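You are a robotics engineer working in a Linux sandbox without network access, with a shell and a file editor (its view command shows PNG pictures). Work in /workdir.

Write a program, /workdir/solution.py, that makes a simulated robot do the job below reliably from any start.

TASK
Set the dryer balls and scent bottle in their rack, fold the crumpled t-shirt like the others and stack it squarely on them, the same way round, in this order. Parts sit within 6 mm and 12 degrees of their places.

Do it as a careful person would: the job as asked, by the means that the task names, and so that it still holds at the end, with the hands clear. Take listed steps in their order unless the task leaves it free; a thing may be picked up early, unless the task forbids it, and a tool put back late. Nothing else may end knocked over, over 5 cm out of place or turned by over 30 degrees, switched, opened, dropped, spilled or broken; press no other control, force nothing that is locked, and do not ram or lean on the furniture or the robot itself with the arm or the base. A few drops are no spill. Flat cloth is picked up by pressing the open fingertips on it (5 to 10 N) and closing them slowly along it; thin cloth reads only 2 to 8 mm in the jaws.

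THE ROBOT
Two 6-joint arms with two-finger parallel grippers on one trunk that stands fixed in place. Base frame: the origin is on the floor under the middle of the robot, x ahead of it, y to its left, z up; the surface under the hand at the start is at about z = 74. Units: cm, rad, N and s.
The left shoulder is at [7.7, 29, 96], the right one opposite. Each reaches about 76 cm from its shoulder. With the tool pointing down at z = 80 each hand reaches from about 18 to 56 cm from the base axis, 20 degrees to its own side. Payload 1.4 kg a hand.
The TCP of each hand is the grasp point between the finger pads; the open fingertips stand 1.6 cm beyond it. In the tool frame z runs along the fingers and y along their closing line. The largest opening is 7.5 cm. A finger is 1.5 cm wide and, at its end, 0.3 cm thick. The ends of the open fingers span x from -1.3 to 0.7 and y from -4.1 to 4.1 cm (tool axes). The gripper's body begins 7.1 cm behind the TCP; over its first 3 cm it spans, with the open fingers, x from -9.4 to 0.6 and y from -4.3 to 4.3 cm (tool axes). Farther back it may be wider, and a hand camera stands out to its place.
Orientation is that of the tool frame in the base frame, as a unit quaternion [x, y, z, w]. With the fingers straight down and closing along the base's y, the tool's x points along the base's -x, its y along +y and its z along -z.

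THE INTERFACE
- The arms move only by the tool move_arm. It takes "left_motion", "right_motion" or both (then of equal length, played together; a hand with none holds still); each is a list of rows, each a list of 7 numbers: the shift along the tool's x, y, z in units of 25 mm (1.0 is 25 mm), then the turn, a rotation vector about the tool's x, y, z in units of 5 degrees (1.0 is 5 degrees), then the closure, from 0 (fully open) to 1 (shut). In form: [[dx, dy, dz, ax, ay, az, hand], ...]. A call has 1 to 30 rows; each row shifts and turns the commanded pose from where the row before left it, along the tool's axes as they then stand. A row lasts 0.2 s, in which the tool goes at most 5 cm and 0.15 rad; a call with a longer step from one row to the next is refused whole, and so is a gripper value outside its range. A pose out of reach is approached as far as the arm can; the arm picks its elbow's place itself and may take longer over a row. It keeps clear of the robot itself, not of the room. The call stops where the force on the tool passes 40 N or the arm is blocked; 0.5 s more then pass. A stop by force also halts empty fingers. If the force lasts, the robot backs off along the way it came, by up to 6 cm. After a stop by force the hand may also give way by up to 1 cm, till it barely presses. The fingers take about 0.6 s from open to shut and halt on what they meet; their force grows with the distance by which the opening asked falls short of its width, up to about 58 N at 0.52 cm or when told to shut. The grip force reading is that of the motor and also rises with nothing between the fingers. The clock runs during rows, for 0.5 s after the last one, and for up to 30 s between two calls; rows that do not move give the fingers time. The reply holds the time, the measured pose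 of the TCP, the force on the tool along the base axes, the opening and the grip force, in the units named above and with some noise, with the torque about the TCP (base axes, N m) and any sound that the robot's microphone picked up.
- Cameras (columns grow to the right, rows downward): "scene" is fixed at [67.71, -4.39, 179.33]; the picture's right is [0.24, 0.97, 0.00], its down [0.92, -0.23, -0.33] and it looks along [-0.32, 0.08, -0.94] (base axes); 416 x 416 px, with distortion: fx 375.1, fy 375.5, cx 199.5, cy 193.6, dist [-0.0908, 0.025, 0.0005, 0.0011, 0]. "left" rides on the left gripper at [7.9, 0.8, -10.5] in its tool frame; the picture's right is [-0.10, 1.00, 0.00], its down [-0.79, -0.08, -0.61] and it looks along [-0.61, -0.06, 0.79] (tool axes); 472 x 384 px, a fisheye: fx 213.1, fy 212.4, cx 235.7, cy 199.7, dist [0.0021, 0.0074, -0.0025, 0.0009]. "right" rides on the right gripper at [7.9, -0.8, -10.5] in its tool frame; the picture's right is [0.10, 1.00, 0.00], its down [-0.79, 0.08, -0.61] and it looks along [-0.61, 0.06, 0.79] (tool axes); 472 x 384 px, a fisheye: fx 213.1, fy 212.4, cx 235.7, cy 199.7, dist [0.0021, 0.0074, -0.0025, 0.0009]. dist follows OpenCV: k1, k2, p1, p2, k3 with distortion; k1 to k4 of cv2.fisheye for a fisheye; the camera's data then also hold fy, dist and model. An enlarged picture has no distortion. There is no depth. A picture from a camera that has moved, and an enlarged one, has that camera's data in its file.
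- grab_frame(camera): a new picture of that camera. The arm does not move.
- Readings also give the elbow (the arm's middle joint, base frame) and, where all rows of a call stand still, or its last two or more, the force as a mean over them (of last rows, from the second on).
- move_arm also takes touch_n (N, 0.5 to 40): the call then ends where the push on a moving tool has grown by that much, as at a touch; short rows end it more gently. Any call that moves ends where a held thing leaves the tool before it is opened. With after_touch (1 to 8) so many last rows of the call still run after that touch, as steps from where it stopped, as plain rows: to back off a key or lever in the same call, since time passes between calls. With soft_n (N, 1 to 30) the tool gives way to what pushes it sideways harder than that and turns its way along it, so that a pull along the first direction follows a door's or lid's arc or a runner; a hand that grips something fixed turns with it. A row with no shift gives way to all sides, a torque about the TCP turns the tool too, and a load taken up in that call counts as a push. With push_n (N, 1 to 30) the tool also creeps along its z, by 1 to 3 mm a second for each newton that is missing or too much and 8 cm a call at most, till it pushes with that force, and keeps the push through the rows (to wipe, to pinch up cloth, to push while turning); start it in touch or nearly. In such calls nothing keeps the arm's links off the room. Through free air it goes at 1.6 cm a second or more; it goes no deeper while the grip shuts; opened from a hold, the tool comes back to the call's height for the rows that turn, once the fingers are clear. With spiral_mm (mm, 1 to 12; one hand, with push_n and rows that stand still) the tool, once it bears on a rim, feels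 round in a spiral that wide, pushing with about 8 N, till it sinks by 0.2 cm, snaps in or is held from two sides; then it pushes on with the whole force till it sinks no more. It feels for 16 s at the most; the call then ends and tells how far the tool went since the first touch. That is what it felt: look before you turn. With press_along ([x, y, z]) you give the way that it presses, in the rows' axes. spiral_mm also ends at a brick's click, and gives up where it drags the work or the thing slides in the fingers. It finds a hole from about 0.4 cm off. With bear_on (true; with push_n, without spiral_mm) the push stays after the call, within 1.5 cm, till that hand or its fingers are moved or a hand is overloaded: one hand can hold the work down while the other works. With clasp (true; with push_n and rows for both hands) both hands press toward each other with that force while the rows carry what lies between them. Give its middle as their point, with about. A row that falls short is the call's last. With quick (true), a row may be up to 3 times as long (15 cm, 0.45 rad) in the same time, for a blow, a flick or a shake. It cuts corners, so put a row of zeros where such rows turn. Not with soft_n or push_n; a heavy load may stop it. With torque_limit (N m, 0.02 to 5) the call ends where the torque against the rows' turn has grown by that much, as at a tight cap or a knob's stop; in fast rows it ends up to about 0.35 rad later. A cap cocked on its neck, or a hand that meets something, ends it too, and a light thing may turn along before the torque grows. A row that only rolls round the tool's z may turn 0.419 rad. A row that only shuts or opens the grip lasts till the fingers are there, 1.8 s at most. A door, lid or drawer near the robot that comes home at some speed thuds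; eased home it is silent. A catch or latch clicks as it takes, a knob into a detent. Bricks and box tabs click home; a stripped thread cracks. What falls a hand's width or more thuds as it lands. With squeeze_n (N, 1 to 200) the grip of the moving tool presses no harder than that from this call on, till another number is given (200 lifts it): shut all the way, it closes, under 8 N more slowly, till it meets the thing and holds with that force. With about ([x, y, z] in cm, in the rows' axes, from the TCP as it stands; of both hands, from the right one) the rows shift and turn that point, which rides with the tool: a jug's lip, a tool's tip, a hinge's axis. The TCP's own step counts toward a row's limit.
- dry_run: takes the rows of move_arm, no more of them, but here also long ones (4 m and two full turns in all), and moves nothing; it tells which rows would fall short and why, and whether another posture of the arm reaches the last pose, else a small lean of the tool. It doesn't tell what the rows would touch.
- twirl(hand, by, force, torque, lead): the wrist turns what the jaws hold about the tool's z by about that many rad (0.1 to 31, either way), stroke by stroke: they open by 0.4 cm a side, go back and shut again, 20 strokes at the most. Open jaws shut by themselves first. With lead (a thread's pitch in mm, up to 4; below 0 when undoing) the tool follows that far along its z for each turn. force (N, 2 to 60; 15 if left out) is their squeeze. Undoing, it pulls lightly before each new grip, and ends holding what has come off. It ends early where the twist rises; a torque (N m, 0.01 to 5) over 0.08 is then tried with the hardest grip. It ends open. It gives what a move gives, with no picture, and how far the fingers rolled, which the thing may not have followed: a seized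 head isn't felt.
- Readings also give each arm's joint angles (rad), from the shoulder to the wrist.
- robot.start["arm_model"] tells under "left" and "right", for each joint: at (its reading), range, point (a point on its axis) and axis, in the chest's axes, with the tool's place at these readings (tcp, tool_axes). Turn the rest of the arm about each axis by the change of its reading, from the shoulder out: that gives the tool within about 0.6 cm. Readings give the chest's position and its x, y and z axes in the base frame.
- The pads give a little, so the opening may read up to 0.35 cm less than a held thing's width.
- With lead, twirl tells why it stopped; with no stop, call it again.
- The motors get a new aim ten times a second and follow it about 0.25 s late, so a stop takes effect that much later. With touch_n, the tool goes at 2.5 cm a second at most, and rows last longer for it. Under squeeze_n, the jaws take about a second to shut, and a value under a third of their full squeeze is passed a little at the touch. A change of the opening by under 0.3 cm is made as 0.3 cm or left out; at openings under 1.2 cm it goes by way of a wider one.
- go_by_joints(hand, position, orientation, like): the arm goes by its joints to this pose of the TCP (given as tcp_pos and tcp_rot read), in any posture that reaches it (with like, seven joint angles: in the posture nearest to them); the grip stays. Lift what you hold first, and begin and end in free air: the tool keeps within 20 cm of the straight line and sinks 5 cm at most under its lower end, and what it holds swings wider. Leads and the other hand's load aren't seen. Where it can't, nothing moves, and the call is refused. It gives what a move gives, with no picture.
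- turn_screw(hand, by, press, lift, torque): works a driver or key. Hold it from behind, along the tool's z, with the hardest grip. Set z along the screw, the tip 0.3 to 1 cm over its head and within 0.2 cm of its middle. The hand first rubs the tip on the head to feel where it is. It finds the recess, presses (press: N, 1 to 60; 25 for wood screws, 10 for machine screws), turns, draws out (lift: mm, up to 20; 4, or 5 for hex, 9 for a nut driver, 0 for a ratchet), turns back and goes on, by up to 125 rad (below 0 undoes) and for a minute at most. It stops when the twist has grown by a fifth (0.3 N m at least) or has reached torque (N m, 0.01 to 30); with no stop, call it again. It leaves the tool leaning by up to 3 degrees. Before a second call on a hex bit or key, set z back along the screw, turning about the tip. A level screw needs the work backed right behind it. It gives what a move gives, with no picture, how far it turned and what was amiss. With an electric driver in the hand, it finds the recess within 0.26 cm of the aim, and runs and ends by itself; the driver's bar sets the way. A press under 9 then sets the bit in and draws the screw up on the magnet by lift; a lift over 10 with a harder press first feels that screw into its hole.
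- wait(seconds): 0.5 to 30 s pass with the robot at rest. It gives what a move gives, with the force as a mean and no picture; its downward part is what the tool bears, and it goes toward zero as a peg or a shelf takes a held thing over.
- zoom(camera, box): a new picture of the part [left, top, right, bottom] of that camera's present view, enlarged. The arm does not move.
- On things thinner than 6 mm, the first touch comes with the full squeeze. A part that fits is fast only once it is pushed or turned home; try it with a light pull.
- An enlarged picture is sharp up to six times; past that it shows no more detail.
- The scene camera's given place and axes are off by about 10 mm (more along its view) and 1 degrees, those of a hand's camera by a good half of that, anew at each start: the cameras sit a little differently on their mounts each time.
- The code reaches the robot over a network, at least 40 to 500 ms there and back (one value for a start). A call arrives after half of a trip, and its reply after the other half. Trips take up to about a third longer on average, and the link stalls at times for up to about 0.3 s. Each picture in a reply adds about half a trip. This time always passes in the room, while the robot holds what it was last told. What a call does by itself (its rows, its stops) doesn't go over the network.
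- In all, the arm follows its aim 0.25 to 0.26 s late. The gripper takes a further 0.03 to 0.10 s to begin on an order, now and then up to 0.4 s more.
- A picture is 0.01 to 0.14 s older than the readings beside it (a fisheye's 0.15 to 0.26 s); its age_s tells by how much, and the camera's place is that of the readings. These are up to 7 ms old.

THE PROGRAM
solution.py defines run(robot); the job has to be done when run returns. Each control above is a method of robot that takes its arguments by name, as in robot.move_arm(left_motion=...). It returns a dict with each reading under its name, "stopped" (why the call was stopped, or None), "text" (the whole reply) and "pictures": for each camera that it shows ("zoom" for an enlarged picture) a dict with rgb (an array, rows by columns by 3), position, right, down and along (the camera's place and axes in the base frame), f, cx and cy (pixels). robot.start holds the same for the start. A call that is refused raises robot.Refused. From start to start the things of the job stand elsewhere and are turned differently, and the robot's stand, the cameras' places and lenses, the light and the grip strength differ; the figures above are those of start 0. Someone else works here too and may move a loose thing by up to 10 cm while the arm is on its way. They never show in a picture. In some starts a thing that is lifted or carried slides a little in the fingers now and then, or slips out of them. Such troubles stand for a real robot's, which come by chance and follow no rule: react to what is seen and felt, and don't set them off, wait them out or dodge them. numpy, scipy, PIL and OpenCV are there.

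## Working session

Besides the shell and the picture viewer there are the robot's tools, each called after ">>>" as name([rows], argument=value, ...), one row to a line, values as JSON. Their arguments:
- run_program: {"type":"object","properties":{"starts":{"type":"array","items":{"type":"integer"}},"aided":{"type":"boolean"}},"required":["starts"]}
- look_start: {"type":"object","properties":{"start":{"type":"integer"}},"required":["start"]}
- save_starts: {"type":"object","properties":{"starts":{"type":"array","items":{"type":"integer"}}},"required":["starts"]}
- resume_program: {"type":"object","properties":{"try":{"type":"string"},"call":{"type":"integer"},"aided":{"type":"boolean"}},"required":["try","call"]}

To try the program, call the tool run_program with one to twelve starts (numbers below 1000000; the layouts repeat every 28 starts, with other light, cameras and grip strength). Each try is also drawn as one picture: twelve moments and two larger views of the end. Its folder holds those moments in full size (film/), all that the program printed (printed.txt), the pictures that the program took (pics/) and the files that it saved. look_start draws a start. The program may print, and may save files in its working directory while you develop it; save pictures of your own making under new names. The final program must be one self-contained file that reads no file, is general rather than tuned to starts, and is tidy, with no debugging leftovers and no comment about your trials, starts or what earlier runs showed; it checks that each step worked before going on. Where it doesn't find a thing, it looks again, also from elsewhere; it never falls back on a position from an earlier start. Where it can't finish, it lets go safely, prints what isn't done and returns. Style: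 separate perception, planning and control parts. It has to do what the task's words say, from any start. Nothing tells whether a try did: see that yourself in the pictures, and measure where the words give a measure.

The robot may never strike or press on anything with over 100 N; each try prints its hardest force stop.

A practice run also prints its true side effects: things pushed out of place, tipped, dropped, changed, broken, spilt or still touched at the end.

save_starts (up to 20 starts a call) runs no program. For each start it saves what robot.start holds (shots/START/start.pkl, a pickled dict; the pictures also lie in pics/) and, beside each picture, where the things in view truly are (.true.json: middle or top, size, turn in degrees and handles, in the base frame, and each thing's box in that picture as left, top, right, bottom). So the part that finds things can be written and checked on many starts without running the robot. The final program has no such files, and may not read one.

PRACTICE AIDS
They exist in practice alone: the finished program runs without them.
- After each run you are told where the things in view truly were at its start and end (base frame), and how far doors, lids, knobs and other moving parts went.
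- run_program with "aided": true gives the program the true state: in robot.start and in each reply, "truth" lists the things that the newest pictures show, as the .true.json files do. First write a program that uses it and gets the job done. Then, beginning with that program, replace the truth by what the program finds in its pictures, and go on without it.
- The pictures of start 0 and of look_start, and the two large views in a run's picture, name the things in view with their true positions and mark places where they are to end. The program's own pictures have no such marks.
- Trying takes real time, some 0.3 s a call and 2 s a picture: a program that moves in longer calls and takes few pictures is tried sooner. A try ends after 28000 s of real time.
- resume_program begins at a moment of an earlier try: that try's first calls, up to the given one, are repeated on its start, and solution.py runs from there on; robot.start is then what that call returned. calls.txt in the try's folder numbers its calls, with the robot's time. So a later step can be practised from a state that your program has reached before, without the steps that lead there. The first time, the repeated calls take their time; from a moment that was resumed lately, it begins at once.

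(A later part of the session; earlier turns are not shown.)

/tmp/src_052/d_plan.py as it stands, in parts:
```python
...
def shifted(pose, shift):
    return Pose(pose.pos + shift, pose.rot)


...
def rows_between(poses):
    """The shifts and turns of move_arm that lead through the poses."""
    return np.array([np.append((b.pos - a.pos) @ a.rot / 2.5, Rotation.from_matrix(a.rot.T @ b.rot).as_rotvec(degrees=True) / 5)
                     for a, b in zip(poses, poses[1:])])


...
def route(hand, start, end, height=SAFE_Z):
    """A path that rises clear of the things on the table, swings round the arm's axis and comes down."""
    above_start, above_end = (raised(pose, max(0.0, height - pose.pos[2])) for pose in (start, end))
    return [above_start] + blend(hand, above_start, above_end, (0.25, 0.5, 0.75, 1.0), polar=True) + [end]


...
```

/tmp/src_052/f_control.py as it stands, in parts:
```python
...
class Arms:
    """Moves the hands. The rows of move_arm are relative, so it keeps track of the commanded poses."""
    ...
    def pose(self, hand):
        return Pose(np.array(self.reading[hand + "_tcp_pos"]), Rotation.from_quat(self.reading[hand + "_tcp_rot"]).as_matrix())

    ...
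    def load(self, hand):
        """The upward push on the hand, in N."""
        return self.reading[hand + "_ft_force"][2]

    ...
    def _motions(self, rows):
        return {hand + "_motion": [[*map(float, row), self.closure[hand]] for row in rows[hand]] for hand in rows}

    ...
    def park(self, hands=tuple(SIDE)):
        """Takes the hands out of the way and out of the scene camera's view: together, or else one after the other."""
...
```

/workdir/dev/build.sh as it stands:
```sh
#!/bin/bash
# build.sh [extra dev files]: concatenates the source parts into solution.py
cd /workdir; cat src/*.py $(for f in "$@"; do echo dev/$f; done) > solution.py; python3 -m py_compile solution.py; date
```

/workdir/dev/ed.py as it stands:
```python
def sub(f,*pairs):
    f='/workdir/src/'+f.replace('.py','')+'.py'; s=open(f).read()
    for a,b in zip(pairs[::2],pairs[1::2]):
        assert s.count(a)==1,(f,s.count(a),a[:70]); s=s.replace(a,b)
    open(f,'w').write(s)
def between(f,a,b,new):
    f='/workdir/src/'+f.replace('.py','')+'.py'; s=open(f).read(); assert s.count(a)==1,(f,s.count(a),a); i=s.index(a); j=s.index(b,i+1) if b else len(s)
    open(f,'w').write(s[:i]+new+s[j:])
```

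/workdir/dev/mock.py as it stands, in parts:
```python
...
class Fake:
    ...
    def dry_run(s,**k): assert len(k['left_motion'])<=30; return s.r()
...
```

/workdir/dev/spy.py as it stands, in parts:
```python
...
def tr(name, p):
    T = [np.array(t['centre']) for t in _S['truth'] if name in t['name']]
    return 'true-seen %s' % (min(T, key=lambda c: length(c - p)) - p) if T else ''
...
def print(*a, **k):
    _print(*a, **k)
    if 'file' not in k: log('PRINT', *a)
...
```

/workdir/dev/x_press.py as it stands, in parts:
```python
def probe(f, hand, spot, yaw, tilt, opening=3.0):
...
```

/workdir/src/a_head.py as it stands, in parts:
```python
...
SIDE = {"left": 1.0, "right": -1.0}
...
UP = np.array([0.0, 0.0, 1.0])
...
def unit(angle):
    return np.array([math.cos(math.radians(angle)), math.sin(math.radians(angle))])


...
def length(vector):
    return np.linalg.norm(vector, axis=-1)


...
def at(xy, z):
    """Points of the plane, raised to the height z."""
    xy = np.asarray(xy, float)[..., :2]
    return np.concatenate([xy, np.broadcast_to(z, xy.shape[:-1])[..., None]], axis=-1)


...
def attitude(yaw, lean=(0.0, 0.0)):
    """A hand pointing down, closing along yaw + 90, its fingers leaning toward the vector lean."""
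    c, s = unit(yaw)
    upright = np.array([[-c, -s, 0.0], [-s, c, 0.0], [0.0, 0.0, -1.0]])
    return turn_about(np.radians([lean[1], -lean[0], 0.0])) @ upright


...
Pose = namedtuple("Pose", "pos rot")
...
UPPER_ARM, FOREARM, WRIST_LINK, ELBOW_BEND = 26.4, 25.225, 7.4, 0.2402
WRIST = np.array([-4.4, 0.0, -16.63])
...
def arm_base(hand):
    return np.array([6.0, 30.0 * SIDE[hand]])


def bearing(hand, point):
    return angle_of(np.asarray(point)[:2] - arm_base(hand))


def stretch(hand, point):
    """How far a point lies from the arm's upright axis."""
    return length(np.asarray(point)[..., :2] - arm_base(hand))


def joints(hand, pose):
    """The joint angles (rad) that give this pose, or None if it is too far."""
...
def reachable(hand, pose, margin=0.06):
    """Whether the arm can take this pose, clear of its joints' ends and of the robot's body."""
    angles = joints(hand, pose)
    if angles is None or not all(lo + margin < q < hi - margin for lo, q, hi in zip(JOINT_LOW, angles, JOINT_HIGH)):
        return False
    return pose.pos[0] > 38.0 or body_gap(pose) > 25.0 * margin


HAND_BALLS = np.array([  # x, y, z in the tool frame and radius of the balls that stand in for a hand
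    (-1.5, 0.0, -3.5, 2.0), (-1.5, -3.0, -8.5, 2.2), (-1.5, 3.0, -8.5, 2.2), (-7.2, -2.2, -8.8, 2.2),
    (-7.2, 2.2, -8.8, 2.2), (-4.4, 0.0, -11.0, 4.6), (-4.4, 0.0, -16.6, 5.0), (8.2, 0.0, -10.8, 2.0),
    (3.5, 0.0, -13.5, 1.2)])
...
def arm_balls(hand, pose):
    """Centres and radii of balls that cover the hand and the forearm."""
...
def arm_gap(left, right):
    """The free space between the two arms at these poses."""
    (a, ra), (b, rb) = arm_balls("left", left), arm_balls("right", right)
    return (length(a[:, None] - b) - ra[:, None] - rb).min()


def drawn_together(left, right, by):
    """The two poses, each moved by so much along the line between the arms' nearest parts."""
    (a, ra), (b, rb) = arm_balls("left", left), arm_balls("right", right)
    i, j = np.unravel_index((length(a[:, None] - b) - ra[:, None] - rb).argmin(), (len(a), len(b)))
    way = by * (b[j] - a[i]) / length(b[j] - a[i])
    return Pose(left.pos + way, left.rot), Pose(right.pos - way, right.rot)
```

View /workdir/view/a.png

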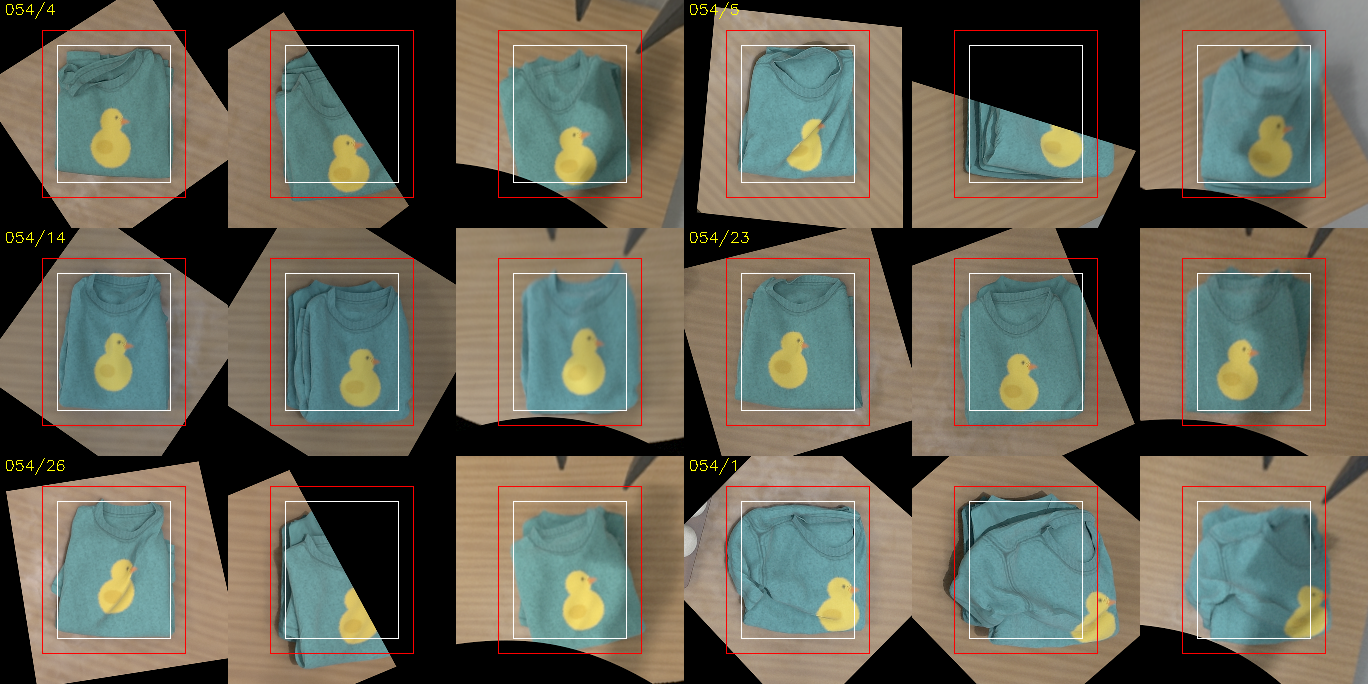

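```bash
cd /workdir && grep -A2 -m3 -n 'dry_run' runs/054_start0/calls.txt | cut -c1-600; grep -m2 'SHORT' runs/054_start0/log.txt | cut -c1-700; python - <<'EOF'
import pickle,pprint
s=pickle.load(open('/workdir/shots/0/start.pkl','rb')); pprint.pprint(s['arm_model']['left'],width=200)
EOF
nproc; free -g | head -2
```

```text
162:162 236.1 s dry_run
163-163 243.8 s move_arm
164-164 244.4 s grab_frame
--
184:184 276.5 s dry_run
185:185 276.7 s dry_run
186-186 276.8 s dry_run
187-187 277.0 s dry_run
216 310.3    !! SHORT {'left hand out of reach, approached as far as the arm can': 'row 1 (row 1: the arm would meet the other arm; short by 2.4 cm and 0.087 rad)'} {'left': array([29.7,  5.5, 77.6]), 'right': array([ 29.4, -15.8,  79. ])}
266 392.6    !! SHORT {'left hand out of reach, approached as far as the arm can': 'row 22 (row 22: the arm would meet the other arm; short by 1.8 cm and 0.052 rad)'} {'left': array([31.9,  6.3, 78.1]), 'right': array([ 30.1, -12.7,  77.3])}
{'at': [0.50492, 0.20926, 0.0, 1.62351, 1.30568, 1.5776, 0.50265],
 'axis': [[0.0, 0.0, -1.0], [0.4837, 0.8752, 0.0], [0.0, 0.0, 0.0], [0.4837, 0.8752, 0.0], [0.4837, 0.8752, 0.0], [0.8752, -0.4837, 0.0031], [-0.006, -0.0044, 1.0]],
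 'point': [[6.0, 30.0, -4.09], [7.75, 29.03, 0.0], [7.75, 29.03, 0.0], [12.55, 26.38, 25.82], [34.62, 14.18, 25.28], [38.1, 12.26, 17.89], [34.66, 14.19, 14.35]],
 'range': [[-2.58309, 3.01942], [-1.53589, 2.05949], [0.0, 0.0], [0.03491, 3.05433], [-1.53589, 1.53589], [0.03491, 3.10669], [-2.05949, 2.05949]],
 'slides': [False, False, False, False, False, False, False],
 'tcp': [30.34, 14.26, 1.22],
 'tool_axes': [[-1.0, 0.0022, -0.006], [0.0022, 1.0, 0.0044], [0.006, 0.0044, -1.0]]}
2
               total        used        free      shared  buff/cache   available
Mem:               3           0           3           0           0           3
```

```bash
cd /workdir && cat > dev/x_probe3.py <<'EOF'
def run(robot):
    arms = Arms(robot); arms.park(); rng = np.random.default_rng(5); out = []; t0 = time.time()
    def rand_pose(h, p):
        for _ in range(30):
            yaw = bearing(h, p) + rng.uniform(-115, 115); lean = rng.uniform(0, 42) * unit(rng.uniform(0, 360)) + max(0, stretch(h, p) - 48) * 2.2 * unit(bearing(h, p))
            q = Pose(p, attitude(yaw, lean))
            if length(lean) < 65 and reachable(h, q): return q
    while len(out) < 420:
        z = 76 if rng.random() < .65 else rng.uniform(76, 116)
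        p = np.array([rng.uniform(25, 64) if rng.random() < .6 else rng.uniform(25, 36), rng.uniform(-30, 25), z])
        wide = rng.random() < .4
        o = rng.uniform(13, 34) * unit(-90 + rng.uniform(-1, 1) * (100 if wide else 35))
        L, R = rand_pose("left", p), rand_pose("right", p + at(o, rng.uniform(-1, 1) * (3 if rng.random() < .7 else 10)))
        if not L or not R or R.pos[2] < 75 or not 3.5 < arm_gap(L, R) < 9: continue
        base = {"left": L, "right": R}; way = drawn_together(L, R, 1.0)[0].pos - L.pos
        tracks = {h: [arms.aim[h]] + route(h, arms.aim[h], base[h])[2:] + [base[h]] for h in SIDE}; probes = []
        for k in range(12):
            h = ("left", "right")[k % 2]; d = way * SIDE[h] + rng.normal(0, .45, 3) * (1, 1, .5); d *= 16 / length(d)
            if not all(reachable(h, shifted(base[h], s * d), 0.01) for s in (.3, .6, .8, 1.)) or len(probes) == 5: continue
            probes.append((len(tracks[h]), h, d))
            for g in SIDE: tracks[g] += [shifted(base[g], d * (g == h)), base[g]]
        if not probes: continue
        try: text = robot.dry_run(**arms._motions({h: rows_between(tracks[h]) for h in SIDE}))["text"]
        except robot.Refused as e: continue
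        out.append(({h: tuple(q) for h, q in base.items()}, probes, text))
        if len(out) % 20 == 0: pickle.dump(out, open('probe.pkl', 'wb'))
    print(out[0][1:], time.time() - t0)
EOF
dev/build.sh spy.py x_probe3.py
```

```text
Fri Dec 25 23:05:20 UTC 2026
```

>>> run_program(starts=[0], aided=true)

```text
start 0: the program ran to its end; ended at 77 s after 423 calls; force stops 0; side effects: none; picture: runs/055_start0/film.png
truly, at the start (base frame, cm): wooden ball rack middle [43.7, 32.5, 74.9], turned 52.0 degrees; wool dryer ball middle [33.1, 14.4, 76.6], turned 109.0 degrees; wool dryer ball middle [34.1, -15.7, 76.6], turned -49.0 degrees; wool dryer ball middle [44.7, 9.2, 76.6], turned 97.0 degrees; wool dryer ball middle [67.0, 13.1, 76.6], turned 160.0 degrees; wool dryer ball middle [34.4, 4.3, 76.6], turned -27.0 degrees; wool dryer ball middle [32.4, -31.6, 76.6], turned 64.0 degrees; scent bottle middle [36.9, -5.1, 77.2], turned -6.0 degrees; teal t-shirt middle [52.2, -14.0, 76.2], its own corners (two of the hem, then the upper outer ends) [[47.1, -16.4, 74.3], [52.6, -13.4, 74.2], [55.4, -20.2, 74.1], [47.8, -2.5, 74.1]], the middle of its top edge [56.7, -10.5, 74.2], 22% lying open
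truly, at the end (base frame, cm): wooden ball rack middle [43.7, 32.5, 74.9], turned 52.0 degrees; wool dryer ball middle [33.1, 14.4, 76.6], turned 109.0 degrees; wool dryer ball middle [34.1, -15.7, 76.6], turned -49.0 degrees; wool dryer ball middle [44.7, 9.2, 76.6], turned 97.0 degrees; wool dryer ball middle [67.0, 13.1, 76.6], turned 160.0 degrees; wool dryer ball middle [34.4, 4.3, 76.6], turned -27.0 degrees; wool dryer ball middle [32.4, -31.6, 76.6], turned 64.0 degrees; scent bottle middle [36.9, -5.1, 77.2], turned -6.0 degrees; teal t-shirt middle [52.2, -14.0, 76.2], its own corners (two of the hem, then the upper outer ends) [[47.1, -16.4, 74.3], [52.6, -13.4, 74.2], [55.4, -20.2, 74.1], [47.8, -2.5, 74.1]], the middle of its top edge [56.7, -10.5, 74.2], 22% lying open; wooden tray middle [45.0, 73.0, 75.1], turned -90.0 degrees; folded teal t-shirt middle [56.2, -53.7, 77.1], turned -91.0 degrees; folded teal t-shirt middle [56.0, -53.5, 75.0], turned -93.0 degrees
([(6, 'left', array([  4.8, -15.2,   0.5])), (8, 'right', array([ 3.3, 14.6, -5.7])), (10, 'left', array([ -5.8, -13.2,   6.8])), (12, 'right', array([-4.1, 15.3, -2.6])), (14, 'left', array([ -7. , -14. ,  -3.2]))], 'left hand would fall short: row 6, 7, 10, 11, 14, 15 (row 6: the arm would meet the other arm; short by 12.6 cm and 0.0 rad; another posture of the arm reaches the last pose)\nright hand would fall short: row 8, 9, 12, 13 (row 8: the arm would meet the other arm; short by 13.7 cm and 0.0 rad; another posture of the arm reaches the last pose)') 332.64190578460693
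```

```bash
cd /workdir/dev && cat > t32.py <<'EOF'
from lib import *
import collections
def samples(files):
    S=[]; why=collections.Counter()
    for f in files:
      for base,probes,text in pickle.load(open(f,'rb')):
        base={h:Pose(*q) for h,q in base.items()}
        got={m[0]:(int(m[1]),m[2],float(m[3])) for m in re.findall(r'(left|right) hand would fall short: .*?\(row (\d+): (.*?); short by ([\d.]+)',text)}
        if any(g[0]<6 for g in got.values()): why['approach']+=1; continue
        for h in SIDE:
            mine=[p for p in probes if p[1]==h]
            if h not in got or not mine: continue
            row,reason,short=got[h]; p=[p for p in mine if p[0]==row]
            if not p or 'other arm' not in reason: why[reason[:25]]+=1; continue
            d=p[0][2]*(1-short/16); c=dict(base); c[h]=shifted(base[h],d); S.append((c['left'],c['right'],row,16-short,base))
    print(why); return S
if __name__=='__main__':
    S=samples(['/workdir/runs/055_start0/probe.pkl']); g=np.array([arm_gap(s[0],s[1]) for s in S]); row=np.array([s[2] for s in S]); tr=np.array([s[3] for s in S])
    for m in (row==6,row>6): print(m.sum(), np.percentile(g[m],[0,2,10,25,50,75,90,98,100]), np.percentile(tr[m],[0,10,50,90]))
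    names='f h1 h2 b1 b2 body wrist cam stalk a0 a1 a2 a3 a4'.split(); C=collections.defaultdict(list)
    for s,gg in zip(S,g):
        (a,ra),(b,rb)=arm_balls('left',s[0]),arm_balls('right',s[1]); D=length(a[:,None]-b)-ra[:,None]-rb; i,j=np.unravel_index(D.argmin(),D.shape)
        C[tuple(sorted((names[i],names[j])))].append(gg)
    for k,v in sorted(C.items(),key=lambda kv:-len(kv[1]))[:22]: print(k,len(v),np.percentile(v,[10,50,90]))
EOF
python t32.py
```

```text
Counter({'approach': 22, 'the arm would meet the ro': 4})
286 [-5.45 -4.18 -2.7  -1.14  0.66  2.37  3.54  4.92  6.76] [ 0.    2.5   7.35 13.3 ]
194 [-5.97 -4.38 -3.16 -1.91  0.38  2.28  3.69  5.01  5.91] [ 0.    2.93  8.75 14.17]
('body', 'cam') 63 [-4.8  -2.99  0.56]
('cam', 'wrist') 35 [-2.15 -0.02  2.9 ]
('b2', 'h2') 27 [-2.67 -0.1   2.41]
('b2', 'h1') 23 [-2.94 -0.18  3.32]
('b1', 'b2') 22 [-0.88  0.84  3.3 ]
('b2', 'wrist') 22 [0.5  2.58 4.45]
('b1', 'wrist') 20 [0.99 1.71 3.37]
('b2', 'cam') 19 [-2.19 -0.64  3.2 ]
('b2', 'b2') 18 [-1.73  1.22  4.75]
('b1', 'h2') 16 [-1.01  2.44  3.43]
('b2', 'body') 16 [-1.46 -0.01  2.23]
('wrist', 'wrist') 16 [3.01 3.66 4.98]
('b1', 'body') 15 [-2.56  1.15  2.42]
('h1', 'wrist') 13 [-0.06  2.45  4.54]
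('cam', 'cam') 13 [-1.24  0.23  2.67]
('b1', 'b1') 10 [-2.8   1.61  4.6 ]
('b1', 'cam') 10 [-2.64 -1.19  0.99]
('cam', 'h2') 10 [-3.01 -1.2   1.23]
('b1', 'h1') 9 [-1.65 -0.48  2.52]
('cam', 'h1') 9 [-3.11 -2.14  0.39]
('cam', 'f') 8 [-2.04 -0.47  0.97]
('a4', 'wrist') 7 [1.3  3.2  4.08]
```

```bash
cd /workdir/dev && cat > t33.py <<'EOF'
from t32 import *
import sys
S=samples(sorted(glob.glob('/workdir/runs/05[56]_start*/probe.pkl')))
def frames(hand,pose):
    # origins and axes of: tool, link 5 (no roll), link 4 (pitch), forearm
    swing,shoulder,elbow,wrist,sway,roll=joints(hand,pose); out=at(unit(math.degrees(-SIDE[hand]*swing)),0.); side=np.cross(UP,out)
    j=at(arm_base(hand),96.)+2*out+UPPER_ARM*(math.sin(shoulder)*out+math.cos(shoulder)*UP); pitch=shoulder+elbow+wrist
    w=pose.pos+pose.rot@WRIST; d4=math.sin(pitch)*out+math.cos(pitch)*UP; e=w-WRIST_LINK*d4; df=(e-j)/length(e-j)
    R4=np.column_stack([np.cross(side,d4),side,d4]); Rf=np.column_stack([np.cross(side,df),side,df])
    x5=R4[:,0]; z5=pose.rot[:,2]; R5=np.column_stack([x5,np.cross(z5,x5),z5])
    return [(pose.pos,pose.rot),(w,R5),(w,R4),(e,Rf)]
FR=[[frames(h,s[k]) for s in S] for k,h in enumerate(SIDE)]
O=np.array([[[f[0] for f in fs] for fs in F] for F in FR]); R=np.array([[[f[1] for f in fs] for fs in F] for F in FR])
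def balls(P,link,sym):
    P2=np.vstack([P,(P*(1,-1,1,1))[sym]]); l=np.append(link,link[sym])
    return O[:,:,l]+np.einsum('hnkij,kj->hnki',R[:,:,l],P2[:,:3]),P2[:,3],l
def gaps(P,link,sym,jac=False):
    C,r,l=balls(P,link,sym); D=length(C[0][:,:,None]-C[1][:,None])-r[:,None]-r; n=np.arange(len(D)); k=D.reshape(len(D),-1).argmin(1); i,j=k//len(r),k%len(r); g=D[n,i,j]
    if not jac: return g,i,j
    u=C[0][n,i]-C[1][n,j]; u/=length(u)[:,None]; J=np.zeros((len(D),len(P),4)); src=np.append(np.arange(len(P)),np.flatnonzero(sym)); sg=np.append(np.ones(len(P)),-np.ones(sym.sum()))
    for h,(b,s) in enumerate(((i,1),(j,-1))):
        v=s*np.einsum('ni,nij->nj',u,R[h,n,l[b]]); v[:,1]*=sg[b]; np.add.at(J,(n,src[b]),np.column_stack([v,-np.ones(len(D))]))
    J[:,~sym,1]=0
    return J.reshape(len(D),-1)
def fit(P,link,sym,train,w=.12):
    P0=P.copy()
    f=lambda x:np.append(gaps(x.reshape(-1,4),link,sym)[0][train],w*(x-P0.ravel())); jf=lambda x:np.vstack([gaps(x.reshape(-1,4),link,sym,True)[train],w*np.eye(P.size)])
    return least_squares(f,P.ravel(),jf,loss='soft_l1',f_scale=.5,max_nfev=60).x.reshape(-1,4)
if __name__=='__main__':
  init=[(0,-1,2.5,-1,1.2),(0,-2,3,-4.5,1.8),(0,-1.5,3.5,-8.5,2),(0,-7.5,3.5,-8.8,2),(0,-4.4,0,-11,4),(0,-4.4,0,-16.6,4),(0,8.2,0,-10.8,2),(0,3.5,0,-13.5,1.2),(1,0,0,0,4),(1,-3,0,-3,3),(1,3,0,-3,3),(2,0,0,-7.4,4),(3,0,0,-5,4),(3,0,0,-12,4),(3,0,0,-19,4),(3,0,0,-25,4)]
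  link=np.array([i[0] for i in init]); P=np.array([i[1:] for i in init],float); sym=P[:,1]>0; rng=np.random.default_rng(0); train=rng.random(len(S))<.8; best=None
  for t in range(40):
    Q=(P if best is None or t<10 else best[1])+rng.normal(0,1.2,P.shape)*(1,1,1,.4)*(rng.random((len(P),1))<(1 if t<10 else .35)); Q[~sym,1]=0; Q=fit(Q,link,sym,train); g=gaps(Q,link,sym)[0]; c=np.abs(g[train]).mean()
    if best is None or c<best[0]: best=(c,Q); print(t,'%.2f %.2f'%(c,np.abs(g[~train]).mean()))
  g,i,j=gaps(best[1],link,sym); print(np.column_stack([link,best[1],np.bincount(np.append(i,j),minlength=30)[:len(P)]])); print(np.percentile(g,[0,2,10,25,50,75,90,98,100])); pickle.dump((best[1],link,sym),open('/tmp/fit.pkl','wb'))
EOF
time python t33.py
```

```text
Counter({'approach': 22, 'the arm would meet the ro': 4})
0 0.34 0.46
1 0.34 0.47
3 0.33 0.46
4 0.33 0.44
5 0.33 0.47
10 0.32 0.47
11 0.31 0.42
12 0.31 0.42
13 0.30 0.43
15 0.30 0.44
19 0.30 0.43
25 0.30 0.42
31 0.29 0.40
[[  0.     2.25   3.83   0.56   1.39  14.  ]
 [  0.    -7.69   2.13  -3.77   0.68  16.  ]
 [  0.     0.89   6.44  -5.98   0.48  15.  ]
 [  0.    -8.6    5.38  -6.53   1.22  64.  ]
 [  0.    -4.73  -0.    -6.62   0.87  20.  ]
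 [  0.     3.37  -0.   -12.4    0.7   15.  ]
 [  0.     9.74   0.   -12.55   0.46  59.  ]
 [  0.     7.65  -0.   -13.99   0.32  23.  ]
 [  1.    -0.79  -0.    -2.67   3.32  16.  ]
 [  1.    -6.52  -0.    -0.25   3.65 384.  ]
 [  1.    -0.12   0.     0.73   3.45  83.  ]
 [  2.    -0.39  -0.    -6.34   5.06 106.  ]
 [  3.    -0.48   0.    -1.85   5.02  21.  ]
 [  3.    -0.26  -0.   -14.31   2.92   2.  ]
 [  3.    -4.71   0.   -16.77   6.77   8.  ]
 [  3.     2.87  -0.   -27.4    6.36   4.  ]]
[-1.69 -0.93 -0.56 -0.22 -0.    0.21  0.48  1.02  2.41]
real	0m27.981s
user	0m49.793s
sys	0m5.439s
```

```bash
cd /workdir/dev && python - <<'EOF'
from ed import *
between('a_head.py','HAND_BALLS = np.array([',None,'''HAND_BALLS = np.array([  # x, y, z in the tool frame and radius of the balls that fill a hand
    (-1.5, 0.0, -3.5, 2.0), (-1.5, -3.0, -8.5, 2.2), (-1.5, 3.0, -8.5, 2.2), (-7.2, -2.2, -8.8, 2.2),
    (-7.2, 2.2, -8.8, 2.2), (-4.4, 0.0, -11.0, 4.6), (-4.4, 0.0, -16.6, 5.0), (8.2, 0.0, -10.8, 2.0),
    (3.5, 0.0, -13.5, 1.2)])
STAND_ALLOWANCES = np.array([1.4, 0.0, 0.0, 0.0, 0.0, 0.0, 0.0, 1.2, 0.0])  # the fingers and the camera may pass closer
HAND_CORNERS = np.array([  # the same for the parts of a hand that stand out most
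    (2.2, -3.8, 0.6, 1.4), (2.2, 3.8, 0.6, 1.4), (-7.7, -2.1, -3.8, 0.7), (-7.7, 2.1, -3.8, 0.7), (0.9, -6.4, -6.0, 0.5), (0.9, 6.4, -6.0, 0.5),
    (-8.6, -5.4, -6.5, 1.2), (-8.6, 5.4, -6.5, 1.2), (-4.7, 0.0, -8.0, 2.0), (3.4, 0.0, -12.4, 0.7), (9.7, 0.0, -12.5, 0.5), (7.6, 0.0, -14.0, 0.3)])
ARM_RADII = np.array([3.65, 3.45, 5.0, 5.0, 4.5, 4.5, 4.5, 5.0])


def hand_balls(pose, balls=HAND_BALLS):
    return pose.pos + balls[:, :3] @ pose.rot.T, balls[:, 3]


def arm_balls(hand, pose, balls=HAND_BALLS):
    """Centres and radii of balls that cover the hand, the wrist and the forearm."""
    centres, radii = hand_balls(pose, balls)
    swing, shoulder, elbow, wrist = (joints(hand, pose) or (-SIDE[hand] * math.radians(bearing(hand, pose.pos)), 1.4, 0.3, 0.0))[:4]
    out, pitch = at(unit(math.degrees(-SIDE[hand] * swing)), 0.0), shoulder + elbow + wrist
    joint = at(arm_base(hand), 96.0) + 2.0 * out + UPPER_ARM * (math.sin(shoulder) * out + math.cos(shoulder) * UP)
    middle, down = pose.pos + pose.rot @ WRIST, math.sin(pitch) * out + math.cos(pitch) * UP
    motor = middle - 6.5 * (math.cos(pitch) * out - math.sin(pitch) * UP)
    forearm = joint + np.outer((0.93, 0.7, 0.47, 0.23, 0.0), middle - WRIST_LINK * down - joint)
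    return np.vstack([centres, motor, middle, middle - 6.3 * down, forearm]), np.append(radii, ARM_RADII)


def arm_gap(left, right):
    """The free space between the two arms at these poses."""
    (a, ra), (b, rb) = arm_balls("left", left, HAND_CORNERS), arm_balls("right", right, HAND_CORNERS)
    return (length(a[:, None] - b) - ra[:, None] - rb).min()


def drawn_together(left, right, by):
    """The two poses, each moved by so much along the line between the arms' nearest parts."""
    (a, ra), (b, rb) = arm_balls("left", left, HAND_CORNERS), arm_balls("right", right, HAND_CORNERS)
    i, j = np.unravel_index((length(a[:, None] - b) - ra[:, None] - rb).argmin(), (len(a), len(b)))
    way = by * (b[j] - a[i]) / length(b[j] - a[i])
    return Pose(left.pos + way, left.rot), Pose(right.pos - way, right.rot)
''')
EOF
python - <<'EOF'
import os; os.chdir('/workdir/dev')
import sys; sys.path.insert(0,'.')
from t32 import *
S=samples(['/workdir/runs/055_start0/probe.pkl']); g=np.array([arm_gap(s[0],s[1]) for s in S]); print(np.percentile(g,[0,2,10,25,50,75,90,98,100]))
EOF
cd /workdir; sed -i 's/default_rng(5)/default_rng(6)/; s/len(probes) == 5/len(probes) == 2 or h in [p[1] for p in probes]/; s/3.5 < arm_gap(L, R) < 9/2.0 < arm_gap(L, R) < 8/; s/o = rng.uniform(13, 34)/o = rng.uniform(11, 30)/; s/print(out\[0\]\[1:\], /print(/' dev/x_probe3.py; dev/build.sh spy.py x_probe3.py
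```

```text
Counter({'approach': 22, 'the arm would meet the ro': 4})
[-2.5  -1.61 -0.8  -0.34 -0.04  0.28  0.61  1.2   2.94]
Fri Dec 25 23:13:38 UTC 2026
```

```bash
cd /workdir; wc -l src/*; cat src/a_head.py
```

```text
   217 src/a_head.py
   426 src/b_see.py
   251 src/b_see_cloth.py
    43 src/c_eyes.py
   182 src/d_plan.py
   256 src/e_plan_cloth.py
   138 src/f_control.py
   496 src/g_job.py
   413 src/h_fold.py
    10 src/z_run.py
  2432 total
"""Rack the dryer balls and the scent bottle, fold the t-shirt and stack it on the pile.

The file has five parts: geometry, perception, planning, control and the job itself.
Lengths are in cm and angles in degrees, in the robot's base frame, unless a name says otherwise.
"""
import contextlib
import itertools
import math
import re
import time
from collections import namedtuple

import cv2
import numpy as np
from scipy import ndimage
from scipy.optimize import least_squares
from scipy.spatial.transform import Rotation

SIDE = {"left": 1.0, "right": -1.0}
OTHER = {"left": "right", "right": "left"}
TABLE_Z = 74.0
UP = np.array([0.0, 0.0, 1.0])

BALL_RADIUS = 2.6
BALL_Z = TABLE_Z + BALL_RADIUS
SEATED_BALL_Z = TABLE_Z + 3.5
BOTTLE_RADIUS, BOTTLE_HEIGHT = 1.2, 6.4
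CAP_RADIUS, CAP_FOOT = 0.9, 4.7

RACK_SIZE = (13.2, 24.4)
RACK_Z = TABLE_Z + 1.8
SEATS = np.array([(u, v) for v in (-8.8, -2.1, 4.6) for u in (-3.4, 3.4)])
SEAT_RADIUS = 2.0
SOCKET = np.array([0.0, 10.2])
SOCKET_RADIUS, SOCKET_DEPTH = 1.35, 1.3

PILE_SIZE = (22.9, 18.9)
PILE_Z = TABLE_Z + 4.2


class Trouble(Exception):
    """A step did not work out."""


# ----------------------------------------------------------------------------------------------
# Geometry
# ----------------------------------------------------------------------------------------------

def unit(angle):
    return np.array([math.cos(math.radians(angle)), math.sin(math.radians(angle))])


def angle_of(vector):
    return math.degrees(math.atan2(vector[1], vector[0]))


def wrap(angle, period=360.0):
    return (angle + period / 2) % period - period / 2


def length(vector):
    return np.linalg.norm(vector, axis=-1)


def first(items):
    return items[0]


def last(items):
    return items[-1]


def at(xy, z):
    """Points of the plane, raised to the height z."""
    xy = np.asarray(xy, float)[..., :2]
    return np.concatenate([xy, np.broadcast_to(z, xy.shape[:-1])[..., None]], axis=-1)


class Frame:
    """A place and a heading on the table."""

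    def __init__(self, origin, heading):
        self.origin, self.heading = np.array(origin[:2], float), float(heading)
        self.axes = np.array([unit(heading), unit(heading + 90)])

    def world(self, local):
        return self.origin + np.asarray(local, float) @ self.axes

    def local(self, world):
        return (np.asarray(world, float)[..., :2] - self.origin) @ self.axes.T

    def distance(self, world, size):
        """Signed distance of points from the rectangle of this size round the origin."""
        beyond = np.abs(self.local(world)) - np.array(size) / 2
        return length(np.maximum(beyond, 0)) + np.minimum(beyond.max(axis=-1), 0)


def turn_about(vector):
    """The rotation matrix of a rotation vector in rad."""
    return cv2.Rodrigues(np.asarray(vector, float))[0]


def attitude(yaw, lean=(0.0, 0.0)):
    """A hand pointing down, closing along yaw + 90, its fingers leaning toward the vector lean."""
    c, s = unit(yaw)
    upright = np.array([[-c, -s, 0.0], [-s, c, 0.0], [0.0, 0.0, -1.0]])
    return turn_about(np.radians([lean[1], -lean[0], 0.0])) @ upright


def yaw_and_lean(rot):
    """The inverse of attitude."""
    fingers = rot[:, 2]
    lean = unit(angle_of(fingers)) * math.degrees(math.acos(min(1.0, max(-1.0, -fingers[2]))))
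    upright = turn_about(np.radians([-lean[1], lean[0], 0.0])) @ rot
    return angle_of(-upright[:, 0]), lean


Pose = namedtuple("Pose", "pos rot")

JOINT_LOW = (-2.583, -1.536, 0.5, -1.536, 0.035, -2.059)
JOINT_HIGH = (3.019, 2.059, 3.054, 1.536, 3.107, 2.059)
UPPER_ARM, FOREARM, WRIST_LINK, ELBOW_BEND = 26.4, 25.225, 7.4, 0.2402
WRIST = np.array([-4.4, 0.0, -16.63])
FINGERTIP = np.array([-0.3, 0.0, 1.6])


def arm_base(hand):
    return np.array([6.0, 30.0 * SIDE[hand]])


def bearing(hand, point):
    return angle_of(np.asarray(point)[:2] - arm_base(hand))


def stretch(hand, point):
    """How far a point lies from the arm's upright axis."""
    return length(np.asarray(point)[..., :2] - arm_base(hand))


def joints(hand, pose):
    """The joint angles (rad) that give this pose, or None if it is too far."""
    side = SIDE[hand]
    wx, wy, wz = (pose.pos + pose.rot @ WRIST - (6.0, 30.0 * side, 96.0)).tolist()
    swing = math.atan2(wy, wx)
    c, s = math.cos(swing), math.sin(swing)
    (xx, yx, zx), (xy, yy, zy), (_, _, zz) = pose.rot.tolist()
    pitch = math.atan2(zx * c + zy * s, zz) % (2 * math.pi)
    out = math.hypot(wx, wy) - 2.0 - WRIST_LINK * math.sin(pitch)
    up = wz - WRIST_LINK * math.cos(pitch)
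    cosine = (out ** 2 + up ** 2 - UPPER_ARM ** 2 - FOREARM ** 2) / (2 * UPPER_ARM * FOREARM)
    if abs(cosine) >= 1:
        return None
    bend = math.acos(cosine)
    shoulder = math.atan2(out, up) - math.atan2(FOREARM * math.sin(bend), UPPER_ARM + FOREARM * cosine)
    elbow = bend + ELBOW_BEND
    sway = math.asin(max(-1.0, min(1.0, zy * c - zx * s)))
    roll = math.atan2(xy * c - xx * s, yy * c - yx * s)
    return -side * swing, shoulder, elbow, pitch - shoulder - elbow, math.pi / 2 + side * sway, -side * roll


def body_gap(pose):
    """The free space between a hand and the robot's stand, trunk and shoulders."""
    centres, radii = hand_balls(pose)
    x, y, z = centres.T
    stand = np.maximum(x - 18.3, np.maximum(z - 86.3, np.abs(y) - 44.0)) + STAND_ALLOWANCES
    trunk = np.maximum(x - np.interp(z, (94.0, 99.0), (10.0, 14.5)), np.abs(y) - 20.0)
    shoulder = np.hypot(x - 7.7, np.abs(y) - 30.0) - 6.0 + np.maximum(z - 99.0, 0.0)
    return (np.minimum(np.minimum(stand, trunk), shoulder) - radii).min()


def reachable(hand, pose, margin=0.06):
    """Whether the arm can take this pose, clear of its joints' ends and of the robot's body."""
    angles = joints(hand, pose)
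    if angles is None or not all(lo + margin < q < hi - margin for lo, q, hi in zip(JOINT_LOW, angles, JOINT_HIGH)):
        return False
    return pose.pos[0] > 38.0 or body_gap(pose) > 25.0 * margin


HAND_BALLS = np.array([  # x, y, z in the tool frame and radius of the balls that fill a hand
    (-1.5, 0.0, -3.5, 2.0), (-1.5, -3.0, -8.5, 2.2), (-1.5, 3.0, -8.5, 2.2), (-7.2, -2.2, -8.8, 2.2),
    (-7.2, 2.2, -8.8, 2.2), (-4.4, 0.0, -11.0, 4.6), (-4.4, 0.0, -16.6, 5.0), (8.2, 0.0, -10.8, 2.0),
    (3.5, 0.0, -13.5, 1.2)])
STAND_ALLOWANCES = np.array([1.4, 0.0, 0.0, 0.0, 0.0, 0.0, 0.0, 1.2, 0.0])  # the fingers and the camera may pass closer
HAND_CORNERS = np.array([  # the same for the parts of a hand that stand out most
    (2.2, -3.8, 0.6, 1.4), (2.2, 3.8, 0.6, 1.4), (-7.7, -2.1, -3.8, 0.7), (-7.7, 2.1, -3.8, 0.7), (0.9, -6.4, -6.0, 0.5), (0.9, 6.4, -6.0, 0.5),
    (-8.6, -5.4, -6.5, 1.2), (-8.6, 5.4, -6.5, 1.2), (-4.7, 0.0, -8.0, 2.0), (3.4, 0.0, -12.4, 0.7), (9.7, 0.0, -12.5, 0.5), (7.6, 0.0, -14.0, 0.3)])
ARM_RADII = np.array([3.65, 3.45, 5.0, 5.0, 4.5, 4.5, 4.5, 5.0])


def hand_balls(pose, balls=HAND_BALLS):
    return pose.pos + balls[:, :3] @ pose.rot.T, balls[:, 3]


def arm_balls(hand, pose, balls=HAND_BALLS):
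    """Centres and radii of balls that cover the hand, the wrist and the forearm."""
    centres, radii = hand_balls(pose, balls)
    swing, shoulder, elbow, wrist = (joints(hand, pose) or (-SIDE[hand] * math.radians(bearing(hand, pose.pos)), 1.4, 0.3, 0.0))[:4]
    out, pitch = at(unit(math.degrees(-SIDE[hand] * swing)), 0.0), shoulder + elbow + wrist
    joint = at(arm_base(hand), 96.0) + 2.0 * out + UPPER_ARM * (math.sin(shoulder) * out + math.cos(shoulder) * UP)
    middle, down = pose.pos + pose.rot @ WRIST, math.sin(pitch) * out + math.cos(pitch) * UP
    motor = middle - 6.5 * (math.cos(pitch) * out - math.sin(pitch) * UP)
    forearm = joint + np.outer((0.93, 0.7, 0.47, 0.23, 0.0), middle - WRIST_LINK * down - joint)
    return np.vstack([centres, motor, middle, middle - 6.3 * down, forearm]), np.append(radii, ARM_RADII)


def arm_gap(left, right):
    """The free space between the two arms at these poses."""
    (a, ra), (b, rb) = arm_balls("left", left, HAND_CORNERS), arm_balls("right", right, HAND_CORNERS)
    return (length(a[:, None] - b) - ra[:, None] - rb).min()


def drawn_together(left, right, by):
    """The two poses, each moved by so much along the line between the arms' nearest parts."""
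    (a, ra), (b, rb) = arm_balls("left", left, HAND_CORNERS), arm_balls("right", right, HAND_CORNERS)
    i, j = np.unravel_index((length(a[:, None] - b) - ra[:, None] - rb).argmin(), (len(a), len(b)))
    way = by * (b[j] - a[i]) / length(b[j] - a[i])
    return Pose(left.pos + way, left.rot), Pose(right.pos - way, right.rot)
```

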